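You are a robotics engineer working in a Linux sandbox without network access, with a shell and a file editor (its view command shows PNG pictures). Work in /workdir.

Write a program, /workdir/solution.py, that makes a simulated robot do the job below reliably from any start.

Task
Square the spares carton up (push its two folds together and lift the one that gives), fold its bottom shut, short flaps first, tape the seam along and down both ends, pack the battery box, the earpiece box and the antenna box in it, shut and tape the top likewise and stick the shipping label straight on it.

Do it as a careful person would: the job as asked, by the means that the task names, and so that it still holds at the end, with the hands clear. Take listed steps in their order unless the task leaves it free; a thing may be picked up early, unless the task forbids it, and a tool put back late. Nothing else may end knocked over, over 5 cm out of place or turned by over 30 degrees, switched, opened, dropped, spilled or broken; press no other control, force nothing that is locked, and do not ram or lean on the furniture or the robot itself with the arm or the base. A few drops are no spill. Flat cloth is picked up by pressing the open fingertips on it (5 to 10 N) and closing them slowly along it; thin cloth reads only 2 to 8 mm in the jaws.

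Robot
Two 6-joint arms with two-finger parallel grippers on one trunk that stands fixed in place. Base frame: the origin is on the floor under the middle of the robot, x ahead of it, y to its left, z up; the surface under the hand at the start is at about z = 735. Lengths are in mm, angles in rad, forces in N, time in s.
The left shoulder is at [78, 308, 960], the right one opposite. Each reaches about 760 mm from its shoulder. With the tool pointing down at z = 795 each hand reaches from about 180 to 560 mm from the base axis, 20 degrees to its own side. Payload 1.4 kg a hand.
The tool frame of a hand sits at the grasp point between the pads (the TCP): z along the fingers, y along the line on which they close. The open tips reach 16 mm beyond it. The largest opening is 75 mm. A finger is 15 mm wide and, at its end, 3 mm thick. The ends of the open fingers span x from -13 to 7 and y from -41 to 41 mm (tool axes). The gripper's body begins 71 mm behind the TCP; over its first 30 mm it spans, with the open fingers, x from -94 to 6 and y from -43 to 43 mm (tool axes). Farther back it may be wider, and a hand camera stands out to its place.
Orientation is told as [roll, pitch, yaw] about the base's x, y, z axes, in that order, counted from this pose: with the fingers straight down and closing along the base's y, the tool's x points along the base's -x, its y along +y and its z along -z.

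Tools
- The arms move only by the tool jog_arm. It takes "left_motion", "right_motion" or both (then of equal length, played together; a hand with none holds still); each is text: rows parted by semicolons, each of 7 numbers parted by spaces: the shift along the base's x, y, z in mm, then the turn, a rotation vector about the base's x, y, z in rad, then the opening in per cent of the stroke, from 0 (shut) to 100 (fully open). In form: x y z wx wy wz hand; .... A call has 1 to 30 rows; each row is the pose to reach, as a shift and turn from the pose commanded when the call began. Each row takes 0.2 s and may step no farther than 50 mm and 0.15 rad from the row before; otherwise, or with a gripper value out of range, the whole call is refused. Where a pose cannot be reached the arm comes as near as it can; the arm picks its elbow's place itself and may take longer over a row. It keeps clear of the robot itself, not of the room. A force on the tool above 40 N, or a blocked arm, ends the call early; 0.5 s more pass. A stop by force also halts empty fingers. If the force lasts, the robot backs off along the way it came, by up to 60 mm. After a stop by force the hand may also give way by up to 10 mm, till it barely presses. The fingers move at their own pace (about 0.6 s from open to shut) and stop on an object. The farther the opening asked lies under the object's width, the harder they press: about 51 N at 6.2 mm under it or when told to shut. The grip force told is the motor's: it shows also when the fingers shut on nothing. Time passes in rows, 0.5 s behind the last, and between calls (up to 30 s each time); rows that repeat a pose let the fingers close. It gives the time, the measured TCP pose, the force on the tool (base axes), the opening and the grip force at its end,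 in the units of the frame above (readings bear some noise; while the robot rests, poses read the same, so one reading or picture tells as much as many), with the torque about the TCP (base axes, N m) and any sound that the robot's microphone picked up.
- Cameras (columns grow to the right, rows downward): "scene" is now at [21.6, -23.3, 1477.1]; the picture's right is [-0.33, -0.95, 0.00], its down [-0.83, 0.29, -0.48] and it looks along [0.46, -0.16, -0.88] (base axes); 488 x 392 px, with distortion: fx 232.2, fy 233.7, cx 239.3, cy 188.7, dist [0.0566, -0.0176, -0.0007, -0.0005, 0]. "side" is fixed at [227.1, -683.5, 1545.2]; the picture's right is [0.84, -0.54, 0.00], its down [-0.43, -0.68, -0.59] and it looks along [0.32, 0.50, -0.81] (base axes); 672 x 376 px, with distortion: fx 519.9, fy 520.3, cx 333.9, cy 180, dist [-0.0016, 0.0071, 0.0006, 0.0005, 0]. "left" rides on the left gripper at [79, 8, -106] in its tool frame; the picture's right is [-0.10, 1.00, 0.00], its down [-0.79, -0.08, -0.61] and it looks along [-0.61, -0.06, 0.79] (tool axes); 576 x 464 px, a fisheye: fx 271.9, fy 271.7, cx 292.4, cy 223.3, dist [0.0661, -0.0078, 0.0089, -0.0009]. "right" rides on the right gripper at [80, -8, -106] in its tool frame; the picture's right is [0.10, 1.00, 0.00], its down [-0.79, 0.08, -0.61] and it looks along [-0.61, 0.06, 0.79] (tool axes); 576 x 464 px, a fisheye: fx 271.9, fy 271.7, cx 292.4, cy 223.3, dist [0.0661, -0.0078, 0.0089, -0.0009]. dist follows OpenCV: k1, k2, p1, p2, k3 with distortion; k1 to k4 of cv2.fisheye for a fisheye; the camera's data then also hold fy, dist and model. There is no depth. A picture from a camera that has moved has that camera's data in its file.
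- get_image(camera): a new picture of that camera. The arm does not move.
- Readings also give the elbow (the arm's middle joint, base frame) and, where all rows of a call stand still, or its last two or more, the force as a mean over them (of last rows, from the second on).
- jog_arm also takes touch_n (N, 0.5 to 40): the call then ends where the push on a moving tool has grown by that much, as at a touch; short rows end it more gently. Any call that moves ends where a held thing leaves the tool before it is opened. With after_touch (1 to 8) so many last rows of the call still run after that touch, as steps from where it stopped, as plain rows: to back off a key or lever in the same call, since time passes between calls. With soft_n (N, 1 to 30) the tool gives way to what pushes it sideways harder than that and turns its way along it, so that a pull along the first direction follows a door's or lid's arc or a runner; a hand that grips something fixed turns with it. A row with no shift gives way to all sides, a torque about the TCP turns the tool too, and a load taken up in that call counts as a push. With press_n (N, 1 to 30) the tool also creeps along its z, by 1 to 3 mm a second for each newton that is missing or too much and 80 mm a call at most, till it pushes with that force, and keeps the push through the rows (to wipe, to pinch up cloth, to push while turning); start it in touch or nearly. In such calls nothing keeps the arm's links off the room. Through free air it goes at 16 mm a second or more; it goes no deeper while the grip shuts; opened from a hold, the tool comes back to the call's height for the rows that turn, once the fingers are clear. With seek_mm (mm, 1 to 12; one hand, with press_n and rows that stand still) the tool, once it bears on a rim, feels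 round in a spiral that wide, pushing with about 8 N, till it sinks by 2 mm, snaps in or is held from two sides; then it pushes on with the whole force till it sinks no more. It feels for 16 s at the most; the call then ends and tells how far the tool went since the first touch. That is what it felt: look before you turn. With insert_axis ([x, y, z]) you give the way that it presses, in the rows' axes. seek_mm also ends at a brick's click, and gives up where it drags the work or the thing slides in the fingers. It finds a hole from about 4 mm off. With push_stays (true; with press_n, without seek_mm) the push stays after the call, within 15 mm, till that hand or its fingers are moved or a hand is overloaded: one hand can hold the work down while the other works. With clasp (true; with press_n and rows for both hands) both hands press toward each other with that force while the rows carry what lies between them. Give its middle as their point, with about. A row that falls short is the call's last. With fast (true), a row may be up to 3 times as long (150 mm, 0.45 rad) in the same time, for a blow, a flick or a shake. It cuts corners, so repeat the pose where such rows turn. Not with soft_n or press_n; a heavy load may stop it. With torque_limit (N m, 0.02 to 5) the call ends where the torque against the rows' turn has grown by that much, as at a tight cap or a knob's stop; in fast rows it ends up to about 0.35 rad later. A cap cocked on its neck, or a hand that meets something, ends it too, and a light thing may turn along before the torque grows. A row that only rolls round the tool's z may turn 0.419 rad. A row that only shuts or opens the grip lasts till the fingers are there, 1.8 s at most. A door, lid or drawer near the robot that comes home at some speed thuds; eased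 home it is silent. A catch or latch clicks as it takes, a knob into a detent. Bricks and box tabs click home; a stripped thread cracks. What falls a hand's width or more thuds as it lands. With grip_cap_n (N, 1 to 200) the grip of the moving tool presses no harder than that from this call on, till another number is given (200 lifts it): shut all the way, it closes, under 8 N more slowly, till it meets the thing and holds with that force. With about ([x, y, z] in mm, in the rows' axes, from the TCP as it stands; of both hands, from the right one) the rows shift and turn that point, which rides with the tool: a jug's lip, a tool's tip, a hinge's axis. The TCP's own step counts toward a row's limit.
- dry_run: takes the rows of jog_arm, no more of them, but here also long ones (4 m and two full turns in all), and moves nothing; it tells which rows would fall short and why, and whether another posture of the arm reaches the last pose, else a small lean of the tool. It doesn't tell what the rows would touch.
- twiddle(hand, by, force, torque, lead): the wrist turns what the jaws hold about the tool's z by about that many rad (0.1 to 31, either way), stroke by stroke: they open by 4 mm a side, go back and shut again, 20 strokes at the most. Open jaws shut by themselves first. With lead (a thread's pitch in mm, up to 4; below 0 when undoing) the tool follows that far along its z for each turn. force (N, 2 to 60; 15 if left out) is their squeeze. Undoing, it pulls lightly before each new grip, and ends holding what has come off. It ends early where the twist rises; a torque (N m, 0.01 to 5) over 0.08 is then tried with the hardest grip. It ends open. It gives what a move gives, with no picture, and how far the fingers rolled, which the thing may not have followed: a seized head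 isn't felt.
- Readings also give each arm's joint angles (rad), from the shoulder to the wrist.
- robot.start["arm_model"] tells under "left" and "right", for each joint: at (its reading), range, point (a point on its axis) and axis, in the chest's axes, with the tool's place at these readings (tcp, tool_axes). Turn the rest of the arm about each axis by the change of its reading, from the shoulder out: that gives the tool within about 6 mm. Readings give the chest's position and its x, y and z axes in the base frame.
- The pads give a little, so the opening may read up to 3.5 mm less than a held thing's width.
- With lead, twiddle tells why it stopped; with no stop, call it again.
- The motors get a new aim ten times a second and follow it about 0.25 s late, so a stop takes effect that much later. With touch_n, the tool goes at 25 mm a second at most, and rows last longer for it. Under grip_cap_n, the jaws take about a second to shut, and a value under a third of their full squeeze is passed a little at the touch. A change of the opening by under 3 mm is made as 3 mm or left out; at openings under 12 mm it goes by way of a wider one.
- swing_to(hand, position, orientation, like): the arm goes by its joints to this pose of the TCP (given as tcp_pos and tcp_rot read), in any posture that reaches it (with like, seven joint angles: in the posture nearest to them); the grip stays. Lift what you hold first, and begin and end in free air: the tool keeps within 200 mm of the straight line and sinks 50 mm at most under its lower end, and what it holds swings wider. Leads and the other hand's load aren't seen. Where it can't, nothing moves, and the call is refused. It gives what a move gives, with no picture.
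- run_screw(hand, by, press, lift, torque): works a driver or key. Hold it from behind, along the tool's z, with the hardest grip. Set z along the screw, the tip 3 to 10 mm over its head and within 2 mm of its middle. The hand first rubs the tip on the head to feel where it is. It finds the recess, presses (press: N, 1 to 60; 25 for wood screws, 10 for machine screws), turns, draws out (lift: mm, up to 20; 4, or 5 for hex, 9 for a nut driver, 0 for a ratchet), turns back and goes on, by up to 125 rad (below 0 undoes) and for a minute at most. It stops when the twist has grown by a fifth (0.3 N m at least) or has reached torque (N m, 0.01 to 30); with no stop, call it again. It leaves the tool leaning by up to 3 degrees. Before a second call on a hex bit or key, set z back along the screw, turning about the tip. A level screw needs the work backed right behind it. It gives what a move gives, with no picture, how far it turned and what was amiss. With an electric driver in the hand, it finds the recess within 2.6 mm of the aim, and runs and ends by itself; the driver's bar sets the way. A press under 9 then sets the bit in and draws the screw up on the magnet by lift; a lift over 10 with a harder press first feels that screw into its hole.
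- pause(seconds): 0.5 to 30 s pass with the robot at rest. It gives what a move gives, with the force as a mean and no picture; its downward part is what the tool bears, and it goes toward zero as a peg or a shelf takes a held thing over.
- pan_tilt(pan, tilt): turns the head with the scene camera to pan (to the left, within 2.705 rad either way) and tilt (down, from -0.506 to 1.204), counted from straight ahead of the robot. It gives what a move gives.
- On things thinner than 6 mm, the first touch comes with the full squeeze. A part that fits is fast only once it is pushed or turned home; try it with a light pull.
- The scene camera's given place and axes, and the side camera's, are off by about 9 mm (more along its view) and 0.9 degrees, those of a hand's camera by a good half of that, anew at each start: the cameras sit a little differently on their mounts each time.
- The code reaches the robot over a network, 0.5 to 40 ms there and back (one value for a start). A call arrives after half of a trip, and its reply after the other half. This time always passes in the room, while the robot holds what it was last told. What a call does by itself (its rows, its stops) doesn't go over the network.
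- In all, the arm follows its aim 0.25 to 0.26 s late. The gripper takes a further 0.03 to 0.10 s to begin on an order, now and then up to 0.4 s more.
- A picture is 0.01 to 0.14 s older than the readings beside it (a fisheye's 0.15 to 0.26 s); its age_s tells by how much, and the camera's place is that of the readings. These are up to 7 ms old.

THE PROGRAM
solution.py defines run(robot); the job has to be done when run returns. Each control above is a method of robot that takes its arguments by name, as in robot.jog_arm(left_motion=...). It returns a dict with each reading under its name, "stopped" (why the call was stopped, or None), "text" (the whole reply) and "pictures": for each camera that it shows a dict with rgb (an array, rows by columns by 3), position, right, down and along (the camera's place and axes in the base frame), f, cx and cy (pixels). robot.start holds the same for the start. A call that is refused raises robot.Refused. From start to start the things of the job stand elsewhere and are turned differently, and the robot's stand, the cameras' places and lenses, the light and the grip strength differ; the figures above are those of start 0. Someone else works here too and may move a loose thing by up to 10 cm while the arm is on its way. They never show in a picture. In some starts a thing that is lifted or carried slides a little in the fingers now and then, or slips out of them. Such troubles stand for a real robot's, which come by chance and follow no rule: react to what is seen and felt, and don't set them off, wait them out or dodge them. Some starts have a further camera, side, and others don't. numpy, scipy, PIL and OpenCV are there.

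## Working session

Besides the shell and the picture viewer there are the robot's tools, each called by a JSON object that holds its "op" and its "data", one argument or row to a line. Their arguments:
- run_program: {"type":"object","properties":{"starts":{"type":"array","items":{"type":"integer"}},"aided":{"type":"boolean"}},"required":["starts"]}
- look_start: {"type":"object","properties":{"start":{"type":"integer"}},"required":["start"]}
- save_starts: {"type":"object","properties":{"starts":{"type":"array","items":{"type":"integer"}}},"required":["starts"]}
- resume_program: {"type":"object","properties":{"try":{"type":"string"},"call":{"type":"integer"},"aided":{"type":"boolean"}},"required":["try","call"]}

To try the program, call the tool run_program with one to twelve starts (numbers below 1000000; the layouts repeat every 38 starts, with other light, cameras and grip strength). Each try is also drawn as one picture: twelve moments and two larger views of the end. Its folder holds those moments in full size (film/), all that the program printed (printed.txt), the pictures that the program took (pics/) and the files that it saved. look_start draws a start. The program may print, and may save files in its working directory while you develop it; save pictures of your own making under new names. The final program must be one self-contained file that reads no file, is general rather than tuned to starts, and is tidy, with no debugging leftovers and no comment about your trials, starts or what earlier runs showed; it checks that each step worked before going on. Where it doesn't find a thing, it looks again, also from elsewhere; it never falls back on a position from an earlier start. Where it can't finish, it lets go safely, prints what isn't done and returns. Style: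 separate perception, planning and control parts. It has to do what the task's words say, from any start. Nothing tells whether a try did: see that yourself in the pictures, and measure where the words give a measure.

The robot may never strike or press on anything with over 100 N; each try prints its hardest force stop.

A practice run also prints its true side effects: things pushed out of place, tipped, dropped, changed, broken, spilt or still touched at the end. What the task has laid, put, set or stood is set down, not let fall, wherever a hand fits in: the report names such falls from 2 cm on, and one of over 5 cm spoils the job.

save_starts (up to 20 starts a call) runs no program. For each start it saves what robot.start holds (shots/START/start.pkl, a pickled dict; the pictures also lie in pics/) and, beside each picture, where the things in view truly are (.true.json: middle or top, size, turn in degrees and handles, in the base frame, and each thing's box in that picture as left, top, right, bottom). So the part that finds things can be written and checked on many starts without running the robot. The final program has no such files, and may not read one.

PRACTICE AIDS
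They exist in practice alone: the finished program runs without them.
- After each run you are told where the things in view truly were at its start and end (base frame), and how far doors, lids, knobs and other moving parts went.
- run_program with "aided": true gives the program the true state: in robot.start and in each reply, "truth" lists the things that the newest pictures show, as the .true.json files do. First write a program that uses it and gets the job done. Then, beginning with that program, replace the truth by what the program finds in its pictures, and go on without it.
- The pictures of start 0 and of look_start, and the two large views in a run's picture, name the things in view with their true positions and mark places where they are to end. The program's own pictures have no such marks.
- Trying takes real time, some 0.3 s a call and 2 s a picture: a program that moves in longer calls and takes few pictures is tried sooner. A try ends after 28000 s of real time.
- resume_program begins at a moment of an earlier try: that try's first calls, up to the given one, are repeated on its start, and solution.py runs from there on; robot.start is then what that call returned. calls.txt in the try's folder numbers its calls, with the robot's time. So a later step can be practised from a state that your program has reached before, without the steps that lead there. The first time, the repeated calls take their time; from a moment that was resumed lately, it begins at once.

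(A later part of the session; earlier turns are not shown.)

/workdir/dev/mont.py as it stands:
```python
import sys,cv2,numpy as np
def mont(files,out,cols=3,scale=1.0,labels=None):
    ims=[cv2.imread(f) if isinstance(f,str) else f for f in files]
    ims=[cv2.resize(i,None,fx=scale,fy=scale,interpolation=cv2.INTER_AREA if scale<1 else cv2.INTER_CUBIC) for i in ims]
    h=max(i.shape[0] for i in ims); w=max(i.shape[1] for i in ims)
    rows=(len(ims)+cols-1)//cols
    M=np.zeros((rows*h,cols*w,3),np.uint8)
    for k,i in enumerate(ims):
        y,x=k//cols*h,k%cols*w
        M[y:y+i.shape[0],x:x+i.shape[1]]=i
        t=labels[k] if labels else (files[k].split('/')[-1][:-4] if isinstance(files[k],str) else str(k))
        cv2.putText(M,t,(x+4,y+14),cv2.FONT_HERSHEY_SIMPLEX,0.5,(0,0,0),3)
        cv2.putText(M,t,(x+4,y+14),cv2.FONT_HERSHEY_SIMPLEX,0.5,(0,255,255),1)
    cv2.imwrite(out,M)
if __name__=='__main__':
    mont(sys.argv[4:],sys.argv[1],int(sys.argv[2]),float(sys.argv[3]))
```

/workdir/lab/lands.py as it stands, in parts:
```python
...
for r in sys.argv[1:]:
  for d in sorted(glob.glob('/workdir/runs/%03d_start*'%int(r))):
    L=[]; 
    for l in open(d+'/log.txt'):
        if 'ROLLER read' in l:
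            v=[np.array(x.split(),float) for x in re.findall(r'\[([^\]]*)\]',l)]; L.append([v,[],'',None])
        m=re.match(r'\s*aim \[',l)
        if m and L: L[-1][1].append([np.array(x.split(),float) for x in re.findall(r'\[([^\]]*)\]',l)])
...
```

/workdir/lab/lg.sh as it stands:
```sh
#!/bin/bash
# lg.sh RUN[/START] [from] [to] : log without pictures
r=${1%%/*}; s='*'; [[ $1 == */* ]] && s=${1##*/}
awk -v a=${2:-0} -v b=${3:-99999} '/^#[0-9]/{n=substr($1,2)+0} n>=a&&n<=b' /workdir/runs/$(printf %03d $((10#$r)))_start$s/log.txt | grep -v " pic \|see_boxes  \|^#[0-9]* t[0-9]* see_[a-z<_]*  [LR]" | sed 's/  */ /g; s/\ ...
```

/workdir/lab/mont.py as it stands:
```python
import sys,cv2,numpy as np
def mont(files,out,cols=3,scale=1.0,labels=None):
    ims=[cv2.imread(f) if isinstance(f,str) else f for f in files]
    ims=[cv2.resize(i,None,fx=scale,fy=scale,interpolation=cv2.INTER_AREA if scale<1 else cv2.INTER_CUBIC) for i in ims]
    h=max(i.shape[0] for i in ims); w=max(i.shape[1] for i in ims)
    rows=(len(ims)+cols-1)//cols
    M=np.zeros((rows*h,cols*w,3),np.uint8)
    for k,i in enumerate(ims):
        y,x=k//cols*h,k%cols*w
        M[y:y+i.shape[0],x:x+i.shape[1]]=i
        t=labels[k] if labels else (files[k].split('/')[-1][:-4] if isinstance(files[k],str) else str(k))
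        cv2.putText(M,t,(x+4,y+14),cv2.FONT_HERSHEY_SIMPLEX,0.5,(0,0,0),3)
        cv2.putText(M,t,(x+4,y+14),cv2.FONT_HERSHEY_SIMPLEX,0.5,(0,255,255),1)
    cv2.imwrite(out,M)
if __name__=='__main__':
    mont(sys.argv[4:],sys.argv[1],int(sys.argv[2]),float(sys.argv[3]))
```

```bash
cd /workdir && W=210 lab/lg.sh 113/134 231 292
```

```text
 SEE carton 494 -172 -40.9 B sk-3.7 LRFB 92 90 55 54 | true 489 -171 -41.0 B sk-2.3 LRFB ? 89 53 ?
== 5 tape the bottom @231 t454 cpu50 real480
 SEE carton 494 -172 -40.9 B sk-3.7 LRFB 92 90 55 54 | true 489 -171 -41.0 B sk-2.3 LRFB ? 89 53 ?
 SEE gun 452 -598 41.1 | true 448 -606 41.0
#234 t459 take_gun R[413 -646 823] F[-4 7 1] w45.4 | 489 -171 -41.0 B sk-2.3 LRFB ? ? ? ?
#236 t460 take_gun R[413 -646 754] F[0 0 1] w45.4 
#237 t462 take_gun R[415 -647 753] F[1 -3 2] w21.8 
#238 t463 take_gun R[415 -644 774] F[-1 1 -4] w21.8 
#239 t464 tape R[416 -647 835] F[6 -7 -4] w21.8 
#240 t469 hold_seam L[415 -118 1023] F[-4 6 -2] w74.9 | 492 -173 -41.0 B sk-2.3 LRFB 91 89 53 53
#242 t470 hold_seam L[415 -122 951] F[-1 1 7] w74.9 | 492 -174 -41.0 B sk-2.3 LRFB 91 90 80 80
#243 t472 hold_seam L[411 -116 935] F[-1 0 19] w74.9 | 492 -174 -41.0 B sk-2.3 LRFB 91 90 90 90
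#244 t479 sight R[562 -224 1163] F[0 0 -3] w21.8 
 ROLLER read [93.1 -0.5 47.9] seen [93.1 2.5 48. ] true [96.3 7.1 46.8] [13. 4.1 -1.5]
#247 t482 move R[615 -272 1049] F[8 -2 -2] w21.8 
 aim [161.5 -54. 14. ] read [163. -4. -57.] F [-0. -0. 1.] true [166. 2. -73.] [12. 3. 1.] 
#248 t483 move R[609 -264 1054] F[9 -2 -2] w21.8 
 aim [152.5 -54. 14. ] read [154. -1. -52.] F [-0. -0. 0.] true [158. 5. -67.] [13. 3. -0.] 
#249 t484 move R[591 -246 1053] F[5 -4 -4] w21.8 | 492 -166 -38.0 B sk-2.2 LRFB 91 90 90 90
 aim [136.5 -52. 14. -6.5] read [118. 0. -55.] F [-5. -0. -0.] true [135. -8. -68.] [11. 3. -1.] 
#251 t485 move R[594 -233 1055] F[2 -3 -5] w21.8 | 491 -158 -35.0 B sk-2.2 LRFB 91 90 90 90
 aim [136.5 -52. 14. -6.5] read [120. -2. -52.] F [-5. 0. -0.] true [136. -8. -65.] [12. 3. -3.] 
#253 t486 move R[599 -226 1055] F[-4 -1 -8] w21.8 
 aim [136.5 -52. 14. -6.5] read [125. -6. -52.] F [-5. 1. -1.] true [138. 0. -65.] [12. 3. -2.] 
#254 t488 move R[598 -218 1073] F[-3 -2 -7] w21.8 | 491 -152 -33.0 B sk-2.2 LRFB 91 90 90 90
 aim [136.5 -30. 15. -6.5] read [121. 0. -34.] F [-5. 0. 0.] true [136. -3. -47.] [12. 3. -2.] 
#256 t488 move R[599 -212 1080] F[1 -2 -6] w21.8 {'heard': 'rip'} 
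 aim [136.5 -30. 15. -6.5] read [125. -3. -27.] F [-4. 1. -1.] true [137. 3. -40.] [13. 3. -0.] rip
#258 t490 move R[599 -211 1097] F[-2 -3 -8] w21.8 {'heard': 'rip'} 
 aim [136.5 -12. 15. -6.5] read [126. -2. -10.] F [-4. 1. -1.] true [135. 3. -23.] [12. 3. -1.] rip
#260 t494 move R[558 -182 1122] F[3 -1 -1] w21.8 
 aim [111. 17. 26. 0. 3.] read [122. -2. 21.] F [-1. -0. -2.] true [131. 7. 10.] [27. 3. -0.] 
#261 t494 move R[556 -194 1094] F[10 -2 -1] w21.8 {'heard': 'rip'} 
 aim [107. 17. 26. 0. 7.] read [123. -31. -10.] F [-5. -0. -1.] true [135. -25. -17.] [26. -2. -3.] rip
#263 t496 move R[558 -181 1092] F[6 -3 -2] w21.8 
 aim [107. 17. 26. 0. 7.] read [122. -24. -10.] F [-5. 1. -1.] true [137. -19. -18.] [28. -3. -4.] 
#265 t496 move R[558 -177 1092] F[8 -4 -1] w21.8 
 aim [107. 17. 26. 0. 7.] read [122. -21. -10.] F [-6. 0. -0.] true [136. -15. -18.] [29. -3. -5.] 
#266 t498 move R[530 -149 1089] F[4 -3 -4] w21.8 | 464 -130 -30.0 B sk-2.3 LRFB 91 90 90 90
 aim [90. 17. 29.5 -0.5 7.5] read [88. -12. -12.] F [-6. -1. -1.] true [137. -16. -18.] [31. -3. -6.] 
#267 t500 move R[481 -115 1084] F[11 -3 -1] w21.8 | 428 -109 -28.0 B sk-2.3 LRFB 91 90 90 90
 aim [50. 17. 35. -0.5 7.5] read [48. -14. -12.] F [-7. -1. -1.] true [138. -20. -15.] [36. -4. -7.] 
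#268 t502 run L[376 -49 978] F[2 -4 0] w74.9 {'heard': 'snap'} | 364 -48 -32.0 B sk-0.8 LRFB 91 88 61 53
#269 t507 run L[536 2 1005] F[-7 2 0] | 386 22 -35.0 B sk-2.2 LRFB 90 89 53 53
#271 t509 move R[410 -75 1046] F[-2 -2 -6] w21.8 | 370 33 -36.0 B sk-2.3 LRFB 90 89 53 53
 aim [10. 17. 36.9 -0.5 7.5] read [-59. -33. -60.] F [-1. -0. 0.] true [154. -103. -65.] [26. -9. 5.] 
!! Trouble: the roller does not bear on the carton.
#272 t510 let_go L[536 3 1006] F[3 -1 1] R[410 -75 1048] F[-3 -2 -7] w21.8 
#273 t511 free L[538 46 1019] F[-4 -1 -1] 
#274 t513 free L[534 62 1090] F[-10 -2 -3] 
#275 t516 free L[326 378 1008] F[2 0 2] 
#276 t517 put_gun_back R[411 -74 1068] F[-2 -1 -6] w21.8 
#277 t525 put_gun_back R[435 -634 827] F[-7 8 -4] w21.8 
#278 t526 put_gun_back R[417 -646 810] F[-4 7 -3] w21.8 
#279 t527 put_gun R[415 -646 780] F[-1 1 -4] w21.8 
#280 t528 put_gun R[420 -645 765] F[-2 3 -1] w21.8 
#281 t531 put_gun R[415 -645 804] F[0 0 0] w45.1 
#282 t532 free R[415 -645 805] F[1 -2 0] w56.2 
#283 t533 free R[404 -653 858] F[-1 4 -2] w56.2 
#284 t537 free R[297 -547 1002] F[3 -4 3] w56.2 
== 5 tape the bottom @284 t537 cpu56 real601
 SEE carton 372 34 -36.3 B sk-3.8 LRFB 90 90 54 56 | true 370 33 -36.0 B sk-2.3 LRFB 90 89 53 53
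#286 t542 drag L[319 124 994] F[0 0 -1] 
!! Trouble: the right arm has no room to drag the carton.
#287 t542 let_go L[319 124 993] F[0 1 -1] 
#288 t544 free L[305 150 1035] F[-1 -1 -2] 
#289 t545 free L[299 158 1109] F[-2 1 -4] 
#290 t549 free L[324 376 1009] F[2 1 1] 
== 5 tape the bottom @290 t549 cpu57 real609
 SEE carton 372 34 -36.2 B sk-3.9 LRFB 90 90 54 56 | true 370 33 -36.0 B sk-2.3 LRFB 90 89 53 53
#292 t553 drag L[321 124 995] F[3 -1 2] 
!! Trouble: the right arm has no room to drag the carton.
```

```bash
cd /workdir && export OMP_NUM_THREADS=1 PYTHONPATH=$PYTHONPATH:lab:tmp && grep -n -B3 -A12 "ROLLER" lab/extras.py | cut -c1-330 | head -50; cat > lab/zerr.py <<'EOF'
"""zerr.py RUN..: true-read of the roller along the climb"""
from vv import *
import re
rows=[]
for r in sys.argv[1:]:
  for d in sorted(glob.glob('/workdir/runs/%03d_start*'%int(r))):
    L=[]; step=0
    for l in open(d+'/log.txt'):
        if l.startswith('== ') and l[3].isdigit(): step=int(l.split()[1])
        if 'ROLLER read' in l:
            v=[np.array(x.split(),float) for x in re.findall(r'\[([^\]]*)\]',l)]; L.append([v,[],step])
        m=re.match(r'\s*aim \[',l)
        if m and L: L[-1][1].append([np.array(x.split(),float) for x in re.findall(r'\[([^\]]*)\]',l)])
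    for v,M,step in L:
        i=[k for k,m in enumerate(M) if len(m[0])==5 and m[0][4]==3]
        if not i or len(M[i[0]])<4 or len(M)<i[0]+2 or len(M[0])<4: continue
        i=i[0]; e=lambda m:'%3.0f,%3.0f l%2.0f'%(*(m[3]-m[1])[[0,2]],m[4][0]) if len(m)>4 else '?'
        rows.append((M[i][3][0]-M[i][0][0],'%-8s %d sight %3.0f,%3.0f l%2.0f | free %s | %s | wall %s (up %3.0f) | land %s  lag %3.0f  true %3.0f %3.0f'%(d.split('/')[-1].replace('_start','/'),step,*(v[2]-v[0])[[0,2]],v[3][0],e(M[0]),e(M[1]),e(M[i-1]),M[i-1][3][2],e(M[i]),M[i][1][0]-M[i][0][0],M[i][3][0],M[i][3][2])))
for r in sorted(rows): print(r[1])
EOF
python3 lab/zerr.py 113 111 109
```

```text
4-    fr=S.find_roller
5-    def find_roller(picture,expected,axes):
6-        seen=fr(picture,expected,axes); K=true_carton(S,spy.T)
7:        if isinstance(K,S.Carton): log('   ROLLER read',K.local(expected),'seen',None if seen is None else K.local(seen),'true',*(gun_pose(S,spy.T,K) or []))
8-        return seen
9-    S.find_roller=find_roller
10-    ts=S.taped_share
11-    def ts2(*a):
12-        r=ts(*a); log('   TAPED',a[2],r); return r
13-    S.taped_share=ts2
14-    ins=S.is_inside
15-    def ins2(P,K,name):
16-        r=ins(P,K,name); t=spy.T.get(name); l=t and K.local(np.array(t['centre'])); true=bool(t and (abs(l[:2])<[115,85]).all())
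17-        log('   INSIDE' if r==true else '!! INSIDE WRONG',name,r,l,t and (round(S.wrapped(t['yaw']-K.yaw,180)),t['tilt'])); return r
18-    S.is_inside=ins2
19-    fit=S.fit_arm
109/9    5 sight  -9, 12 l13 | free  -9,  6 l12 | -10,  5 l12 | wall   5,  6 l13 (up  -2) | land -12,  5 l23  lag  -8  true  99  17
109/9    9 sight -10, 13 l13 | free -11,  0 l13 | -12,  1 l12 | wall  -3,  2 l15 (up  -9) | land -14, -1 l24  lag  -6  true 100  17
113/144  5 sight -15, 12 l14 | free -12,  7 l14 | -10,  6 l14 | wall   5,  8 l14 (up  -1) | land -11,  5 l25  lag  -7  true  93  17
109/18   5 sight -12, 12 l13 | free  -8,  5 l13 |  -7,  6 l13 | wall  10,  7 l13 (up   1) | land  -6,  6 l24  lag -12  true 102  18
109/27   5 sight -10, 13 l14 | free  -6,  5 l13 |  -7,  4 l13 | wall   8,  7 l13 (up   0) | land  -6,  7 l23  lag -12  true 102  18
109/9    5 sight -11, 12 l12 | free  -9,  3 l12 | -10,  2 l13 | wall   7,  3 l13 (up  -4) | land -12,  0 l24  lag  -6  true 102  17
109/62   5 sight  -8, 11 l13 | free  -8,  5 l12 |  -7,  4 l12 | wall   9,  6 l13 (up  -1) | land  -8,  5 l23  lag  -8  true 103  18
109/62   9 sight -10, 13 l12 | free  -5,  2 l13 |  -7,  1 l12 | wall   0,  3 l14 (up  -6) | land -10,  1 l23  lag  -6  true 104  17
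109/11   5 sight  -8,  5 l14 | free  -4, -1 l13 |  -2, -1 l14 | wall  12,  1 l13 (up  -6) | land  -3,  1 l24  lag -10  true 107  17
109/38   5 sight  -6,  6 l14 | free  -3, -1 l13 |  -1, -1 l13 | wall   6,  1 l14 (up  -7) | land  -4,  0 l24  lag  -8  true 107  17
109/71   5 sight -12,  9 l14 | free  -6,  4 l14 |  -6,  3 l14 | wall   2,  6 l15 (up  -2) | land  -7,  2 l25  lag  -4  true 108  17
113/128  5 sight  -8,  7 l14 | free  -5, -1 l13 |  -6,  0 l12 | wall   9,  2 l13 (up  -7) | land  -7,  1 l24  lag  -4  true 100  17
113/136  5 sight  -7,  8 l14 | free  -6,  1 l13 |  -4,  2 l13 | wall   5,  3 l14 (up  -3) | land  -5,  2 l24  lag  -6  true 100  17
113/139  5 sight  -5, 13 l14 | free  -6,  6 l13 |  -5,  5 l13 | wall   9,  7 l12 (up   1) | land  -5,  6 l24  lag  -6  true 100  17
113/144  9 sight -10,  8 l14 | free  -9, -3 l14 |  -8, -4 l13 | wall  -2, -2 l16 (up -12) | land -10, -4 l26  lag  -1  true 100  17
109/27   9 sight  -9, 13 l13 | free  -5,  0 l13 |  -5,  0 l13 | wall   0,  1 l15 (up  -6) | land  -6,  0 l25  lag  -4  true 109  17
109/41   5 sight  -3,  5 l14 | free  -3, -3 l13 |  -3, -3 l13 | wall  16,  0 l13 (up  -7) | land  -4, -1 l24  lag  -6  true 109  18
113/136  9 sight  -6, 10 l14 | free  -6,  0 l14 |  -4, -1 l14 | wall   1,  2 l15 (up  -8) | land  -6,  1 l25  lag  -4  true 101  17
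113/135  5 sight  -9, 10 l14 | free  -6,  2 l13 |  -2,  3 l14 | wall  11,  5 l13 (up  -2) | land  -4,  4 l24  lag  -5  true 102  17
109/18   9 sight  -7, 12 l14 | free  -5, -1 l14 |  -4, -2 l13 | wall   1,  0 l15 (up  -9) | land  -6, -1 l25  lag  -2  true 111  17
109/71   9 sight -12, 10 l14 | free  -6,  3 l14 |  -5,  2 l13 | wall   2,  4 l16 (up  -3) | land  -5,  1 l25  lag  -4  true 111  17
113/139  9 sight  -6, 12 l14 | free  -4, -1 l13 |  -4, -2 l13 | wall   1,  0 l15 (up -10) | land  -5,  0 l24  lag  -3  true 103  17
113/143  9 sight  -2,  8 l14 | free  -3,  4 l14 |  -1,  3 l13 | wall   3,  5 l15 (up  -4) | land  -3,  4 l25  lag  -5  true 103  17
109/10   9 sight  -2,  0 l13 | free   3, -3 l14 |   2, -2 l13 | wall   9, -2 l13 (up -11) | land   3,  0 l24  lag -10  true 112  18
113/129  9 sight  -6,  4 l13 | free  -3, -1 l13 |  -2,  0 l13 | wall   4,  0 l14 (up  -9) | land   1,  1 l24  lag  -8  true 104  18
113/135  9 sight  -8, 10 l14 | free  -2, -2 l14 |  -1, -3 l13 | wall   6,  0 l15 (up  -9) | land  -4, -1 l25  lag  -3  true 104  17
113/142  9 sight  -1,  6 l14 | free   1,  0 l14 |   0, -1 l14 | wall   6,  0 l14 (up  -9) | land  -1,  2 l25  lag  -6  true 104  17
109/37   9 sight  -5,  1 l12 | free  -2, -1 l12 |  -2, -2 l12 | wall   5, -1 l13 (up  -9) | land   0,  2 l24  lag  -6  true 113  17
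113/130  5 sight  -4,  5 l13 | free  -2, -3 l13 |  -1, -3 l13 | wall  13, -1 l13 (up  -8) | land  -2, -2 l24  lag  -4  true 105  17
113/130  9 sight  -4,  4 l13 | free  -1, -2 l13 |  -1, -2 l12 | wall   6,  1 l14 (up  -9) | land  -2,  0 l24  lag  -4  true 105  17
109/11   9 sight  -9,  6 l14 | free  -2, -1 l14 |  -2, -2 l13 | wall   5,  1 l15 (up  -7) | land  -1,  0 l25  lag  -4  true 114  17
109/41   9 sight  -4, -0 l14 | free  -5, -3 l13 |  -5, -4 l13 | wall   2, -2 l14 (up -12) | land  -4, -3 l25  lag  -2  true 114  17
109/23   5 sight  -1, -0 l14 | free   0, -7 l13 |   1, -8 l13 | wall  12, -7 l13 (up -17) | land   0, -5 l24  lag  -4  true 115  18
113/129  5 sight  -5,  4 l13 | free  -1, -4 l13 |  -3, -4 l13 | wall  12, -2 l13 (up -10) | land  -2, -2 l25  lag  -2  true 107  17
113/140  5 sight  -2,  2 l14 | free   0, -5 l14 |   1, -4 l13 | wall   6, -4 l14 (up -15) | land   0, -3 l25  lag  -4  true 107  17
109/38   9 sight  -1,  4 l13 | free   2, -2 l14 |   1, -3 l13 | wall   8, -1 l14 (up  -9) | land   0, -2 l25  lag  -4  true 116  17
113/140  9 sight  -1,  5 l14 | free   2, -1 l14 |   1,  0 l13 | wall   8,  0 l15 (up  -8) | land   1,  1 l25  lag  -4  true 108  17
113/143  5 sight  -6,  3 l13 | free  -2, -3 l13 |  -2, -4 l13 | wall  10, -2 l14 (up -13) | land  -2, -3 l26  lag  -1  true 108  17
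109/37   5 sight  -5,  6 l13 | free  -3, -6 l12 |  -1, -8 l13 | wall  12, -4 l13 (up -14) | land  -2, -4 l25  lag  -0  true 117  19
113/142  5 sight  -2,  3 l14 | free  -1, -4 l13 |   0, -5 l13 | wall  13, -2 l14 (up  -9) | land   5, -2 l26  lag  -5  true 111  17
109/23   9 sight  -0, -3 l13 | free   2, -5 l13 |   2, -5 l13 | wall   8, -4 l13 (up -14) | land   3, -2 l25  lag  -2  true 120  17
109/10   5 sight  -6,  1 l13 | free   2, -6 l13 |   0, -7 l12 | wall  17, -5 l13 (up -15) | land   4, -5 l25  lag  -2  true 122  17
111/17   5 sight   3, -1 l15 | free   7, -7 l15 |   7, -7 l14 | wall  18, -6 l13 (up -15) | land  10, -4 l27  lag  -3  true 118  18
109/37   5 sight  -3, -3 l13 | free   0,-11 l12 |   0,-12 l12 | wall  10, -9 l12 (up -17) | land   2, -9 l25  lag   8  true 129  10
109/17   5 sight   3,  1 l15 | free   5, -6 l15 |   8, -7 l15 | wall  17, -6 l13 (up -15) | land   9, -3 l27  lag   2  true 130  13
109/17   5 sight   3,  0 l15 | free   5, -7 l14 |   6, -9 l14 | wall  16, -7 l13 (up -15) | land   9, -5 l27  lag   6  true 134   8
109/17   5 sight   4, -9 l14 | free   7,-20 l14 |   9,-21 l14 | wall  17,-18 l14 (up -23) | land  13,-16 l26  lag   4  true 137  -9
113/134  5 sight   3, -1 l13 | free   3,-16 l12 |   4,-15 l13 | wall   9,-13 l12 (up -23) | land   9,-11 l27  lag  11  true 131  10
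```

```bash
cd /workdir && W=190 lab/lg.sh 113/128 183 232; echo ...; W=190 lab/lg.sh 113/128 404 432
```

```text
#183 t358 unpinch L[461 -15 1024] F[4 -4 1] w44.6 
== 4 fold the bottom shut @183 t358 cpu41 real397
 SEE carton 483 -147 -41.6 B sk-3.0 LRFB 90 93 1 1 | true 475 -146 -42.0 B sk-2.2 LRFB ? 85 0 ?
#186 t365 fold_long_flap L[495 -28 1027] F[-4 5 -2] | 478 -148 -42.0 B sk-2.2 LRFB 89 85 0 1
#187 t366 fold_long_flap L[495 -24 1007] F[-1 -2 12] | 478 -147 -42.0 B sk-2.2 LRFB 89 85 0 -1
#188 t368 fold_long_flap L[470 -53 1004] F[-2 6 12] | 475 -154 -42.0 B sk-1.1 LRFB 89 85 0 17
#189 t369 fold_long_flap L[456 -68 989] F[-4 0 10] | 481 -150 -42.0 B sk0.1 LRFB 89 86 0 40
#190 t370 fold_long_flap L[439 -70 933] F[2 -3 9] | 482 -149 -42.0 B sk0.7 LRFB 90 90 0 90
#191 t373 fold_long_flap L[440 -79 935] F[-4 3 13] 
#192 t380 fold_long_flap pause 
#193 t382 fold_long_flap L[455 -76 1032] F[4 -2 2] | 485 -154 -42.0 B sk-2.3 LRFB 90 89 0 53
== 4 fold the bottom shut @193 t382 cpu43 real419
 SEE carton 490 -153 -41.0 B sk-3.1 LRFB 90 93 1 54 | true 483 -153 -42.0 B sk-2.3 LRFB ? 89 0 ?
#196 t391 fold_long_flap L[357 -177 1028] F[-6 6 -2] | 485 -154 -42.0 B sk-2.3 LRFB 90 89 0 53
#197 t392 fold_long_flap L[352 -177 1004] F[1 0 11] | 483 -156 -42.0 B sk-2.3 LRFB 90 89 -0 53
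#198 t394 fold_long_flap L[382 -145 999] F[-2 0 12] | 489 -149 -42.0 B sk-2.2 LRFB 89 89 21 53
#199 t395 fold_long_flap L[396 -131 980] F[-2 1 7] | 486 -152 -42.0 B sk-1.9 LRFB 89 89 45 53
#200 t396 fold_long_flap L[391 -123 949] F[0 -3 10] | 491 -146 -42.0 B sk-2.3 LRFB 89 89 60 53
#201 t399 fold_long_flap L[376 -103 886] F[0 0 1] | 516 -117 -51.0 B sk-1.7 LRFB 89 89 36 53
!! Trouble: the fingertips slipped off the front flap.
#202 t400 let_go L[376 -102 882] F[0 1 -1] | 521 -106 -56.0 B sk-1.5 LRFB 89 89 36 53
#203 t402 free L[360 -87 933] F[4 -4 0] 
#204 t403 free L[353 -80 1005] F[-3 6 -4] 
#205 t406 free L[324 374 998] F[4 1 2] | wall [448.0, -154.0, 871.0] -56.0
== 4 fold the bottom shut @205 t406 cpu44 real439
 SEE carton 525 -105 -55.0 B sk-2.7 LRFB 90 93 36 54 | true wall [448.0, -154.0, 871.0] -56.0
== 5 tape the bottom @206 t406 cpu45 real441
 SEE carton 525 -105 -55.0 B sk-2.6 LRFB 90 93 38 54 | true wall [448.0, -154.0, 871.0] -56.0
#208 t410 drag L[499 -8 989] F[-5 6 -3] | 521 -106 -56.0 B sk-1.5 LRFB 89 89 36 53
#209 t413 drag R[518 -206 1001] F[-1 -1 3] | 522 -104 -55.0 B sk-1.7 LRFB 89 89 36 53
#211 t415 drag L[506 -14 954] F[0 0 2] R[526 -200 972] F[-1 -1 4] | 522 -104 -55.0 B sk-1.7 LRFB 89 89 62 68
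#212 t416 drag L[503 -12 936] F[4 -4 6] R[526 -202 959] F[-2 1 6] | 518 -106 -55.0 B sk-1.6 LRFB 89 90 74 86
#213 t417 drag L[485 -26 933] F[4 -2 6] R[514 -213 949] F[0 3 6] | 504 -116 -55.0 B sk-1.7 LRFB 90 90 84 90
#214 t418 drag L[471 -34 933] F[5 -4 5] R[510 -219 947] F[2 2 7] | 494 -123 -52.0 B sk-2.3 LRFB 90 90 85 90
#215 t419 drag L[454 -48 932] F[2 2 6] R[506 -230 945] F[4 2 4] | 484 -136 -48.0 B sk-2.2 LRFB 90 90 88 90
#216 t420 drag L[439 -60 933] F[2 0 5] R[500 -239 942] F[0 3 4] | 474 -146 -45.0 B sk-2.2 LRFB 90 90 90 90
!! Trouble: the fingertips slipped off the carton.
#217 t421 let_go L[446 -56 943] F[0 1 1] R[503 -234 955] F[-2 1 1] | 480 -142 -45.0 B sk-2.3 LRFB 90 90 79 81
#218 t422 free L[415 -48 978] F[-1 3 -1] | 471 -142 -39.0 B sk-2.1 LRFB 90 89 78 54
#219 t424 free L[404 -42 1045] F[1 0 -1] | 471 -142 -39.0 B sk-2.1 LRFB 90 89 78 53
#220 t427 free L[324 370 999] F[4 2 3] 
#221 t428 free R[488 -265 984] F[-2 1 -1] | 474 -140 -39.0 B sk-2.1 LRFB 89 89 48 53
#222 t430 free R[484 -273 1059] F[0 0 0] 
#223 t432 free R[300 -557 1005] F[3 -3 3] | 470 -138 -39.0 B sk-2.1 LRFB ? 89 48 ?
== 5 tape the bottom @223 t432 cpu45 real465
 SEE carton 478 -139 -39.0 B sk-2.8 LRFB 90 93 49 54 | true 470 -138 -39.0 B sk-2.1 LRFB ? 89 48 ?
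 SEE gun 426 -573 41.9 | true 419 -578 42.0
#226 t437 take_gun R[396 -640 834] F[-2 4 0] w44.6 | 470 -138 -39.0 B sk-2.1 LRFB ? ? ? ?
#228 t439 take_gun R[397 -643 765] F[2 -2 1] w44.6 | 470 -138 -39.0 B sk0.0 LRFB ? ? ? ?
#229 t440 take_gun R[397 -640 762] F[-1 1 0] w22.0 
#230 t442 take_gun R[399 -639 787] F[4 -7 -7] w22.0 
#231 t443 tape R[398 -639 848] F[0 0 -6] w22.0 | 470 -138 -39.0 B sk-2.1 LRFB ? ? ? ?
#232 t448 hold_seam L[404 -84 1007] F[0 0 2] w75.1 | 474 -140 -39.0 B sk-2.1 LRFB 89 89 48 53
...
#404 t733 put_box L[441 -128 812] F[4 -4 -1] w43.2 
#405 t736 put_box L[446 -140 971] F[1 -1 0] w43.2 | 426 -94 -65.0 U sk-2.1 LRFB 1 0 1 4
#406 t739 look_inside L[449 -78 972] F[4 -2 0] w75.1 
 INSIDE antenna box True [-1.7 -8. -81. ] (1, 0)
== 7 pack the boxes @407 t739 cpu61 real829
== 8 fold the top shut @407 t739 cpu61 real829
 SEE carton 430 -93 -64.8 U sk1.4 LRFB 1 1 1 4 | true 425 -92 -65.0 U sk-2.1 LRFB 1 0 1 ?
#410 t748 fold_short_flap R[485 -211 954] F[0 0 2] | 426 -94 -65.0 U sk-2.1 LRFB 1 0 1 4
#411 t753 fold_short_flap R[462 -165 920] F[0 -9 16] | 412 -57 -65.0 U sk-2.1 LRFB 1 2 1 4
!! Trouble: the right flap does not give.
#412 t754 let_go R[462 -170 926] F[2 5 0] 
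#413 t755 free R[427 -135 935] F[-1 -6 0] 
#414 t761 free R[301 -556 1005] F[-1 2 -1] | 412 -54 -65.0 U sk-2.1 LRFB 1 2 ? 4
== 8 fold the top shut @414 t761 cpu63 real847
 SEE carton 417 -56 -64.1 U sk1.5 LRFB 1 2 2 4 | true 412 -54 -65.0 U sk-2.1 LRFB 1 2 ? 4
#416 t766 fold_short_flap R[473 -171 952] F[1 0 2] | 412 -57 -65.0 U sk-2.1 LRFB 1 2 1 4
#417 t770 fold_short_flap R[449 -123 919] F[0 -8 17] | 397 -16 -63.0 U sk-2.1 LRFB 1 2 1 4
!! Trouble: the right flap does not give.
#418 t771 let_go R[450 -128 925] F[0 0 -1] | 397 -16 -63.0 U sk-2.1 LRFB 1 1 1 4
#419 t772 free R[426 -105 923] F[-1 -6 0] | 396 -15 -63.0 U sk-2.1 LRFB 1 1 1 4
#420 t778 free R[300 -558 1007] F[-2 4 -3] | 395 -12 -63.0 U sk-2.1 LRFB 1 ? 1 4
== 8 fold the top shut @420 t778 cpu66 real863
 SEE carton 400 -13 -62.7 U sk1.4 LRFB 1 1 2 4 | true 395 -12 -63.0 U sk-2.1 LRFB 1 ? 1 4
#422 t782 pinch L[438 84 946] F[0 1 2] w45.0 | 396 -15 -63.0 U sk-2.1 LRFB 1 1 1 4
#423 t783 pinch L[439 81 901] F[1 1 1] w45.0 
#424 t785 pinch L[439 82 900] F[0 0 0] w2.5 | 396 -15 -63.0 U sk-2.1 LRFB 1 1 1 6
#425 t788 tow L[470 -5 901] F[-3 2 0] w2.5 | 424 -101 -65.0 U sk-2.1 LRFB 1 1 1 5
#426 t790 unpinch L[470 -6 900] F[0 0 0] w45.2 | 424 -101 -65.0 U sk-2.1 LRFB 1 1 1 4
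#427 t792 unpinch L[452 24 940] F[2 -2 0] w45.2 
== 8 fold the top shut @427 t792 cpu67 real880
 SEE carton 429 -99 -64.1 U sk1.5 LRFB 1 2 2 5 | true 423 -98 -65.0 U sk-2.1 LRFB 1 1 1 ?
#430 t802 fold_short_flap R[486 -218 953] F[-5 -4 -1] | 424 -101 -65.0 U sk-2.1 LRFB 1 1 1 4
#431 t806 fold_short_flap R[461 -170 921] F[1 -8 18] | 408 -61 -64.0 U sk-2.1 LRFB 1 2 1 4
!! Trouble: the right flap does not give.
== END @431 t806 cpu69 real895
```

```bash
cd /workdir && grep -n "^def \|^class \|^    def \|^# [A-Z]" src/planning.py | cut -c1-110
```

```text
4:# Planning: ways for the arms
13:class Aim:
20:    def after(self, last):
24:def tip_aim(tip, R, grip=None, push=None):
29:class Way:
36:    def aim(self, index, grip=None, push=None):
39:    def tip(self, index):
42:    def balls(self, tool, extra=0.0):
47:def workable(way, what):
53:def clearance(hand, joints, tool, obstacles):
65:def ease(hand, p, R, tool, obstacles):
77:def room_ease(p, R, tool, obstacles):
83:def best_way(hand, p, R, tool, obstacles, limit=np.inf, liking=0.0):
91:def tip_way(hand, tips, R, tool, obstacles, **options):
95:def gliding_way(hand, p, R, obstacles, limit=np.inf):
115:def route(hand, start, goal, tool, obstacles, margin=25.0):
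121:    def rate(ways, steps):
144:def viewing_aims(hand, flat, obstacles, count=10):
159:def looking_way(hand, point, outward, obstacles, distance, aside):
169:# Moving things on the table
176:def lowered(obstacles, depth):
181:def pressing_way(hand, points, obstacles, hover=35):
187:def dragging_ways(thing, goal, points, obstacles, hover=35):
197:def flat_dragging_ways(flat, goal, obstacles):
203:def shut_dragging_ways(carton, goal, obstacles):
208:def moving_poses(thing, goal, points, R, hover, lift=0):
216:def opening_for(box, obstacles):
223:def box_holding_way(box, p, R, obstacles, liking=0.0):
232:def sliding_way(box, goal, obstacles):
241:def box_dragging_way(box, goal, obstacles):
248:def towing_way(carton, goal, obstacles):
257:# Squaring the carton up and standing it on its top flaps
267:def raising_rows(angle, effort, misses):
274:def fold_span(angle):
279:def backing_aim(tube, out, up, lean=0.7, push=None):
284:def raising_aim(tube, angle, out, lag, lean=0.0, push=None):
291:def overfolding_aim(tube, angle, force=0.0, down=0.0):
298:def way_through(hand, aims, tool, obstacles):
302:def squaring_ways(tube, obstacles):
309:def squaring_line(tube, obstacles):
311:    def rated(across):
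318:def tube_nudging_way(tube, obstacles):
324:def tipping_frames(tube, goal):
331:def tipping_way(tube, goal, obstacles):
348:# Folding flaps
355:def folding_way(hand, carton, side, angles, turned, choices, obstacles, liking=0.0):
374:def short_folding_way(carton, side, obstacles):
382:def long_folding_way(carton, side, obstacles):
392:def flap_holding_way(carton, folding, obstacles):
399:# Taping
408:def gun_balls(grasp, grip=Gun.GRIP):
412:def gun_way(gun, obstacles):
419:def gun_moving_way(gun, goal, obstacles):
426:def gun_nudging_way(gun, obstacles):
433:def roller_aim(carton, grasp, along, up, lean, across=0.0, push=None):
439:def taping_way(carton, obstacles, stations=TAPING):
444:def holding_way(carton, tips, R, grip, stations, obstacles, liking):
455:def seam_holding_way(carton, obstacles):
462:def side_holding_way(carton, obstacles):
469:def taping_ways(carton, obstacles):
474:# Turning the carton over
488:def rolling_blocks(carton, goal):
500:def clasping_way(hand, blocks, obstacles):
513:# Packing
522:def box_grasps(box, spots, tilt=GRASP_TILT):
530:def grasping_way(box, obstacles):
537:def laying_aims(box, way):
544:def packing_aim(carton, along, across, z, grip=None, push=None):
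551:def packing_way(carton, obstacles):
557:# Labelling
568:def labelling_ways(feeder, carton, obstacles):
585:# Planning: where on the table each step is done
589:def choose(candidates, scores):
605:def around(thing, xs, ys, yaws, weight=5.0):
611:def room(things, blocks):
617:def swept(*stops):
621:class Layout:
624:    def __init__(self, table, fixed, gun, flat):
650:    def obstacles(self):
653:    def back_scores(self, gun):
656:    def gun_scores(self, gun):
662:    def ready_scores(self, gun):
666:    def aside_scores(self, gun):
670:    def flat_scores(self, tube):
677:    def carton_scores(self, carton):
681:    def short_flap_scores(self, carton):
685:    def standing_scores(self, carton):
691:    def taping_scores(self, carton):
698:    def packing_scores(self, carton):
707:    def rolling_scores(self, carton):
715:    def folding(self, carton, boxes):
726:    def filling(self, carton, boxes):
745:    def labelling(self, carton, ways):
757:    def suits(self, flat):
762:    def suits_taping(self, carton):
767:    def next_stop(self, flat):
777:    def keep_out(self, flat):
789:def box_gaps(box, spots, obstacles):
795:def pair_gaps(box, spots, other, other_spots):
801:def parking_ways(box, keep_out, obstacles, layout):
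818:def parking_moves(boxes, keep_out, obstacles, layout):
823:    def spread(values, *axes):
826:    def hindrance(i, j):
```

```bash
cd /workdir && sed -n 47,94p src/planning.py; sed -n 169,256p src/planning.py; sed -n 348,398p src/planning.py; sed -n 412,432p src/planning.py; grep -n "class Carton" -A75 src/things.py
```

```text
def workable(way, what):
    if way.score <= 0:
        raise Failed(f'the {way.hand} arm has no room to {what}')
    return way


def clearance(hand, joints, tool, obstacles):
    """The least distance from an arm to the obstacles and to the robot itself."""
    middles, radii = arm_balls(hand, joints, tool)
    gaps = [(obstacle.gap(middles) - radii).min(-1) for obstacle in [*obstacles, MAST]]
    gaps.append((PLATFORM.gap(middles[..., 4:, :]) - radii[4:] - 5).min(-1))
    p, R = tool_pose(hand, joints - FLAWS[hand].angles)  # the robot guards its body by what its motors tell
    gaps.append(PLATFORM.gap(p - FLAWS[hand].shift + R @ HAND_CAMERA) - 33)
    gaps.append((norm(middles[..., :3, None, :] - middles[..., None, 11:, :]) - 40 - radii[11:]).min((-1, -2)))
    gaps.append((norm(middles[..., 9:, :] - ARM_FOOT[hand]) - 60 - radii[9:]).min(-1))
    return np.min(gaps, 0)


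def ease(hand, p, R, tool, obstacles):
    """The scores of n ways of m poses each (p: n, m, 3; R: n, m, 3, 3)."""
    joints, margin = solve(hand, p, R)
    score = np.minimum(margin.min(-1) / 0.4, 1.5)
    score[np.abs(np.diff(joints, axis=1)).max((1, 2), initial=0) > 1.6] = -1
    good = score > 0
    if good.any():
        room = np.minimum(clearance(hand, joints[good], tool, obstacles).min(-1) / 30, 1.5)
        score[good] = np.minimum(score[good], room) + 0.1 * np.maximum(score[good], room) * (room > 0)
    return score


def room_ease(p, R, tool, obstacles):
    """The scores of the same ways by the room that these balls of the tool have, with no regard to the arm."""
    middles = p[..., None, :] + tool[:, :3] @ np.swapaxes(R, -1, -2)
    return np.min([(obstacle.gap(middles) - tool[:, 3]).min((1, 2)) for obstacle in obstacles], 0) / 30


def best_way(hand, p, R, tool, obstacles, limit=np.inf, liking=0.0):
    """The best of n ways. limit caps their scores, and liking is added to them for the choice."""
    R = np.broadcast_to(R, p.shape + (3,))
    scores = np.minimum(ease(hand, p, R, tool, obstacles), limit)
    best = np.argmax(scores + liking * (scores > 0.1))
    return Way(hand, scores[best], p[best], R[best])


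def tip_way(hand, tips, R, tool, obstacles, **options):
    return best_way(hand, tips - TIP * R[..., 2], R, tool, obstacles, **options)


# Moving things on the table

CARRYING = range(3, 11)                                 # the stations of moving_poses that take a thing along
PRESSING = np.array([R for R in attitude(*grid(range(0, 41, 10), range(0, 360, 20), range(0, 360, 30)))
                     if abs(R[2, 0]) < 0.36])           # tool axes with which the fingertips grip on a level surface


def lowered(obstacles, depth):
    """The obstacles, with the table and the flat carton sunk a little so that fingertips may come down to them."""
    return [o.sunk(depth) if isinstance(o, Block) and o.middle[2] < TABLE + 10 else o for o in obstacles]


def pressing_way(hand, points, obstacles, hover=35):
    """A shut hand comes down on the first point, passes the others and rises."""
    tips = np.vstack([points[0] + hover * EZ, points, points[-1] + hover * EZ])
    return gliding_way(hand, tips[:, None] - TIP * PRESSING[..., 2], PRESSING, lowered(obstacles, 12))


def dragging_ways(thing, goal, points, obstacles, hover=35):
    """Both hands bear on points of a thing (in its own axes) and take it to the goal."""
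    ways = {}
    for hand in HANDS:
        passed = np.array([thing.toward(goal, share).world(points[hand]) for share in np.linspace(0, 1, 5)])
        way = ways[hand] = pressing_way(hand, passed, obstacles, hover)
        obstacles = obstacles + [replace(way, p=way.p[1:-1:2], R=way.R[1:-1:2]).balls(SHUT_HAND, 20)]
    return ways


def flat_dragging_ways(flat, goal, obstacles):
    middle, leftward = vec(Tube.WALL / 2, 0, 11), EY @ flat.toward(goal, 0.5).R
    spread = leftward * min(150, 105 / max(abs(leftward[1]), 0.1))
    return dragging_ways(flat, goal, {'left': middle + spread, 'right': middle - spread}, obstacles)


def shut_dragging_ways(carton, goal, obstacles):
    points = {'left': vec(-85, 45, 4), 'right': vec(70, -45, 4)}
    return dragging_ways(carton, goal, points, obstacles, 30 + 30 * cos(carton.front))


def moving_poses(thing, goal, points, R, hover, lift=0):
    """For n holds in a thing's own axes: over it, on it, the stations CARRYING, down at the goal, and over that."""
    stations = [(0, hover), (0, 0), *product(np.linspace(0, 1, CARRYING.stop - 2), [lift]), (1, 0), (1, hover)]
    stations = [(thing.toward(goal, share), up) for share, up in stations]
    return (np.stack([there.world(points) + up * EZ for there, up in stations], 1),
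            np.stack([there.R @ R for there, _ in stations], 1))


def opening_for(box, obstacles):
    """How far the fingers open to take a box: less where something stands close beside it."""
    sides = box.world(grid((-20, 0, 20), box.size[1] * vec(-0.5, 0.5), [30]).T)
    gap = min((obstacle.gap(sides).min() for obstacle in obstacles), default=np.inf)
    return min(100, (box.size[1] + np.clip(gap - 3, 12, 26)) / STROKE)


def box_holding_way(box, p, R, obstacles, liking=0.0):
    """The best of n ways for the left hand that start over a box and on it. The tips may graze its neighbours."""
    opening, obstacles = opening_for(box, obstacles), lowered(obstacles, 14)
    tool = tool_balls(opening)
    tool[tool[:, 2] > -40, 3] -= 7
    limit = room_ease(p[:, :2], R[:, :2], tool, obstacles)
    return best_way('left', p, R, tool_balls(opening - 45), obstacles, np.minimum(limit, 0.6), liking)


def sliding_way(box, goal, obstacles):
    """The left hand takes a box by its sides and slides it to the goal."""
    along, tilt, lean, turn, roll = grid((-0.25, 0, 0.25), range(-50, 51, 10), (-10, 0, 10), (-14, 0, 14), (0, 180))
    held = rz(turn) @ rx(lean) @ attitude(tilt, 0, roll)
    points = np.outer(along, box.size[0] * EX) + 13 * EZ - TIP * held[..., 2]
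    liking = -np.abs([along / 5, tilt / 1000, lean / 60, turn / 120]).sum(0)
    return box_holding_way(box, *moving_poses(box, goal, points, held, 50), obstacles, liking)


def box_dragging_way(box, goal, obstacles):
    """The left fingertips bear on a box's top and take it to the goal."""
    p, R = moving_poses(box, goal, box.size[2] * EZ - TIP * PRESSING[..., 2], PRESSING, 40)
    stations = [0, 1, *CARRYING, -1]
    return best_way('left', p[:, stations], R[:, stations], SHUT_HAND, obstacles, ENOUGH, -PRESSING[:, 2, 2])


def towing_way(carton, goal, obstacles):
    """The left hand pinches the back flap, which stands up, and takes the carton along by it."""
    along, tilt, lean = grid(range(-100, -39, 15), (45, 55, 65), carton.back * vec(1, 0.5))
    points = np.outer(along, EX) + (HALF_WIDE - 2) * EY + rx(carton.back) @ vec(0, 0, 66)
    return best_way('left', *moving_poses(carton, goal, points, rx(lean) @ attitude(tilt, 0), 45), tool_balls(60),
                    obstacles, liking=lean / 30 - np.abs(along + 70) / 60 - np.abs(tilt - 55) / 30)


# ----------------------------------------------------------------------------------------------------------------------
# Folding flaps

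SHORT_FOLD = vec(0, 0, 12, 25, 38, 52, 67, 76, 84, 95, 110, 128, 143, 156)
ON_TIPS = 7                                             # from this station on, the fingertips bear on the flap
LONG_FOLD = vec(0, 0, 10, 20, 32, 45, 57, 70, 82, 92)


def folding_way(hand, carton, side, angles, turned, choices, obstacles, liking=0.0):
    """Shut fingers lie across a flap's edge from inside and bear it down; then they turn and go on with their tips.

    choices: rows of the place along the crease, the first and last tilt, and the first and last heading from outward.
    """
    middle, axes, _ = carton.crease(side)
    outward, crease = axes[:, 0], axes[:, 1]
    place, tilt0, tilt1, off0, off1 = choices[:, :, None]
    R = attitude(tilt0 + (tilt1 - tilt0) * turned, heading(outward) + off0 + (off1 - off0) * turned)
    along, outside = (ry(-angles) @ EZ) @ axes.T, (ry(-angles) @ EX) @ axes.T
    slant = R[..., 2] @ crease
    over = np.clip((R[..., 2] * outside).sum(-1) / np.sqrt(1 - slant ** 2), 0, 1)[..., None]
    place = place + 23 * slant[:, :1] / np.sqrt(1 - slant[:, :1] ** 2)
    edge = middle + 2 * EZ + place[..., None] * crease + FLAP * along
    tips = edge - 23 * np.sqrt(1 - over ** 2) * along + (23 * over + 6) * outside
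    tips[:, 0] += 25 * EZ
    return tip_way(hand, tips, R, SHUT_HAND, obstacles, liking=liking)


def short_folding_way(carton, side, obstacles):
    place, tilt0, tilt1, off, kept = grid((-20, 0, 20), (66, 70), (20, 30), range(-20, 21, 10), (0, 0.5, 1))
    deep = replace(carton, **{other: 130 for other in SHORT_FLAPS if getattr(carton, other) > 45})
    return folding_way('right', carton, side, SHORT_FOLD, np.interp(SHORT_FOLD, (67, 76, 110), (0, 0.66, 1)),
                       np.array([place, tilt0, tilt1, off, off * kept]), obstacles + deep.blocks(without=[side]),
                       tilt0 / 10 + tilt1 / 100 - np.abs(off) / 150)


def long_folding_way(carton, side, obstacles):
    choices = grid((-85, -65, -45, -25), (66, 70, 74, 78), (30, 40, 50), (30, 40, 50, 60), (0, 0.5, 1))
    steep = np.tan(np.radians(choices[1])) * sin(choices[3]) > np.tan(np.radians(58))
    place, tilt0, tilt1, off, kept = choices[:, steep]
    sign = -SIDES[side][1]
    parts = [carton.body().sunk(14)] + ([carton.flap('front')] if side == 'back' else [])
    choices = np.array([sign * place, tilt0, tilt1, sign * (90 - off), sign * (90 - off * kept)])
    return folding_way('left', carton, side, LONG_FOLD, ramp(LONG_FOLD, 50, 90), choices, obstacles + parts)


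def flap_holding_way(carton, folding, obstacles):
    """The right fingertips come down on the right short flap, clear of the left hand's way with the back flap."""
    flaps = [carton.flap('front')] + [replace(carton, back=angle).flap('back') for angle in (0, 45, 70)]
    return pressing_way('right', carton.at(75, -30, -8)[None], obstacles + flaps + [folding.balls(SHUT_HAND, 10)], 60)


# ----------------------------------------------------------------------------------------------------------------------
def gun_way(gun, obstacles):
    """Over the gun's handle and on it, in the grasp for taping."""
    grip = gun.world(Gun.GRIP)
    return best_way('right', np.array([[grip + 70 * EZ, grip]]), gun.R @ TAPING_GRASP, tool_balls(60),
                    lowered(obstacles, 20))


def gun_moving_way(gun, goal, obstacles):
    """The right hand takes the gun by its handle and carries it low over the table."""
    tilts, back = grid((20, 28, 36, 44), (0, 25, 50, 80))
    p, R = moving_poses(gun, goal, Gun.GRIP - np.outer(back, EX), attitude(tilts, 0), 55, 25)
    return best_way('right', p, R, tool_balls(60), lowered(obstacles, 20), 0.5, -tilts / 200 - back / 150)


def gun_nudging_way(gun, obstacles):
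    """The fingertips push the end of the handle to the left, which turns the gun."""
    pivot = gun.world(Gun.BALANCE)
    beside = gun.world(Gun.HANDLE + vec(-40, -35, -4)) - pivot
    return pressing_way('right', pivot + rz(vec(0, -12, -24)) @ beside, obstacles + gun.blocks()[1:])


201:class Carton(Placed):
202-    """The carton as it stands, placed by the middle of its rim, with the angles of its upper flaps.
203-
204-    A flap stands up at 0 and lies flat at 90. The skew turns the short walls out of square.
205-    """
206-    rim: float = RIM_BOTTOM_UP
207-    skew: float = 0.0
208-    left: float = 0.0
209-    right: float = 0.0
210-    front: float = 0.0
211-    back: float = 0.0
212-
213-    @property
214-    def origin(self):
215-        return vec(self.x, self.y, self.rim)
216-
217-    @property
218-    def play(self):
219-        """About how far it may be out of square: a taped bottom or folded flaps hold it."""
220-        return 4.0 if self.rim == RIM_BOTTOM_UP and self.left + self.right < 120 else 0.5
221-
222-    def crease(self, side):
223-        """The middle of a flap's crease, axes there (outward, along it, up), and its half length."""
224-        short = side in SHORT_FLAPS
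225-        outward = self.R @ rz(self.skew * short) @ SIDES[side]
226-        reach = self.R @ rz(self.skew * (not short)) @ SIDES[side] * ((HALF_LONG if short else HALF_WIDE) - 2)
227-        middle = self.origin + reach + (-2 if short else 2) * EZ
228-        return middle, frame(EZ, outward), HALF_WIDE if short else HALF_LONG
229-
230-    def wall(self, side):
231-        middle, R, half = self.crease(side)
232-        height = middle[2] - TABLE
233-        return Block(middle - height / 2 * EZ, R, (2, half, height / 2))
234-
235-    def flap(self, side):
236-        middle, R, half = self.crease(side)
237-        R = R @ ry(-getattr(self, side))
238-        return Block(middle + R[:, 2] * FLAP / 2, R, (2, half - 4, FLAP / 2))
239-
240-    def blocks(self, without=()):
241-        return [part(side) for side in SIDES if side not in without for part in (self.wall, self.flap)]
242-
243-    def body(self):
244-        """The carton up to its rim, as one block."""
245-        height = self.rim + 4 - TABLE
246-        return self.block((0, 0, 4 - height / 2), (HALF_LONG, HALF_WIDE, height / 2))
247-
248-    def faces(self):
249-        return np.array([block.faces()[1] for block in self.blocks()] + [self.body().faces()[4]])
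250-
251-    def shut(self):
252-        return replace(self, left=90, right=90, front=90, back=90)
```

```bash
cd /workdir && W=170 lab/lg.sh 113/128 326 404 | grep -v "^ *SEE\|^==" | grep "|" | awk '{print}' | head -30
```

```text
#326 t590 roll L[398 68 788] F[1 -1 0] R[532 -233 785] F[6 -2 -2] | 430 -100 -65.0 U sk-2.1 LRFB 1 0 ? 4
#335 t598 grip_box L[342 113 832] F[-1 1 2] w75.1 | 430 -100 -65.0 U sk-2.1 LRFB 1 ? 1 4
#340 t611 take_box L[446 -139 1020] F[2 -1 -1] w51.8 | 430 -100 -65.0 U sk-2.1 LRFB 1 0 1 4
#343 t615 put_box L[450 -143 808] F[-9 9 -2] w51.8 | 430 -100 -65.0 U sk-2.1 LRFB ? 0 1 4
#344 t618 put_box L[425 -143 769] F[-5 5 3] w51.8 | 430 -99 -65.0 U sk-2.1 LRFB ? 0 1 4
#346 t625 put_box L[408 -149 777] F[-4 3 -2] w52.0 | 426 -96 -65.0 U sk-2.1 LRFB ? 0 1 4
#349 t632 put_box L[449 -146 970] F[0 0 -1] w61.9 | 426 -96 -65.0 U sk-2.1 LRFB 1 0 1 4
#356 t641 grip_box L[305 212 828] F[0 1 1] w75.1 | 426 -96 -65.0 U sk-2.1 LRFB 1 ? 1 4
#361 t655 take_box L[445 -136 1035] F[3 -3 1] w48.6 | 426 -96 -65.0 U sk-2.1 LRFB 1 0 1 4
#364 t659 put_box L[448 -145 814] F[7 -6 0] w48.6 | 426 -96 -65.0 U sk-2.1 LRFB ? 0 1 4
#370 t675 put_box L[438 -125 768] F[7 -6 -2] | 425 -94 -65.0 U sk-2.1 LRFB ? 0 1 4
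#376 t682 spread L[439 -125 768] F[2 -2 0] w34.9 | 424 -94 -65.0 U sk-2.1 LRFB ? 0 1 4
#381 t687 spread L[439 -126 770] F[5 -5 -1] w51.8 | 426 -94 -65.0 U sk-2.1 LRFB ? 0 1 4
#382 t688 spread L[440 -125 769] F[0 -1 2] w54.4 | 426 -95 -65.0 U sk-2.1 LRFB ? 0 1 4
#384 t691 put_box L[440 -127 809] F[0 1 -2] w40.3 | 426 -94 -65.0 U sk-2.1 LRFB ? 0 1 4
#385 t694 put_box L[447 -142 970] F[2 -3 0] w40.3 | 426 -94 -65.0 U sk-2.1 LRFB 1 0 1 4
#391 t704 grip_box L[405 231 831] F[-4 -1 1] w59.9 | 426 -94 -65.0 U sk-2.1 LRFB 1 ? 1 4
#396 t717 take_box L[442 -136 1034] F[-7 8 -5] w32.9 | 426 -94 -65.0 U sk-2.1 LRFB 1 0 1 4
#399 t721 put_box L[448 -142 814] F[0 2 1] w32.9 | 426 -94 -65.0 U sk-2.1 LRFB ? 0 1 4
```

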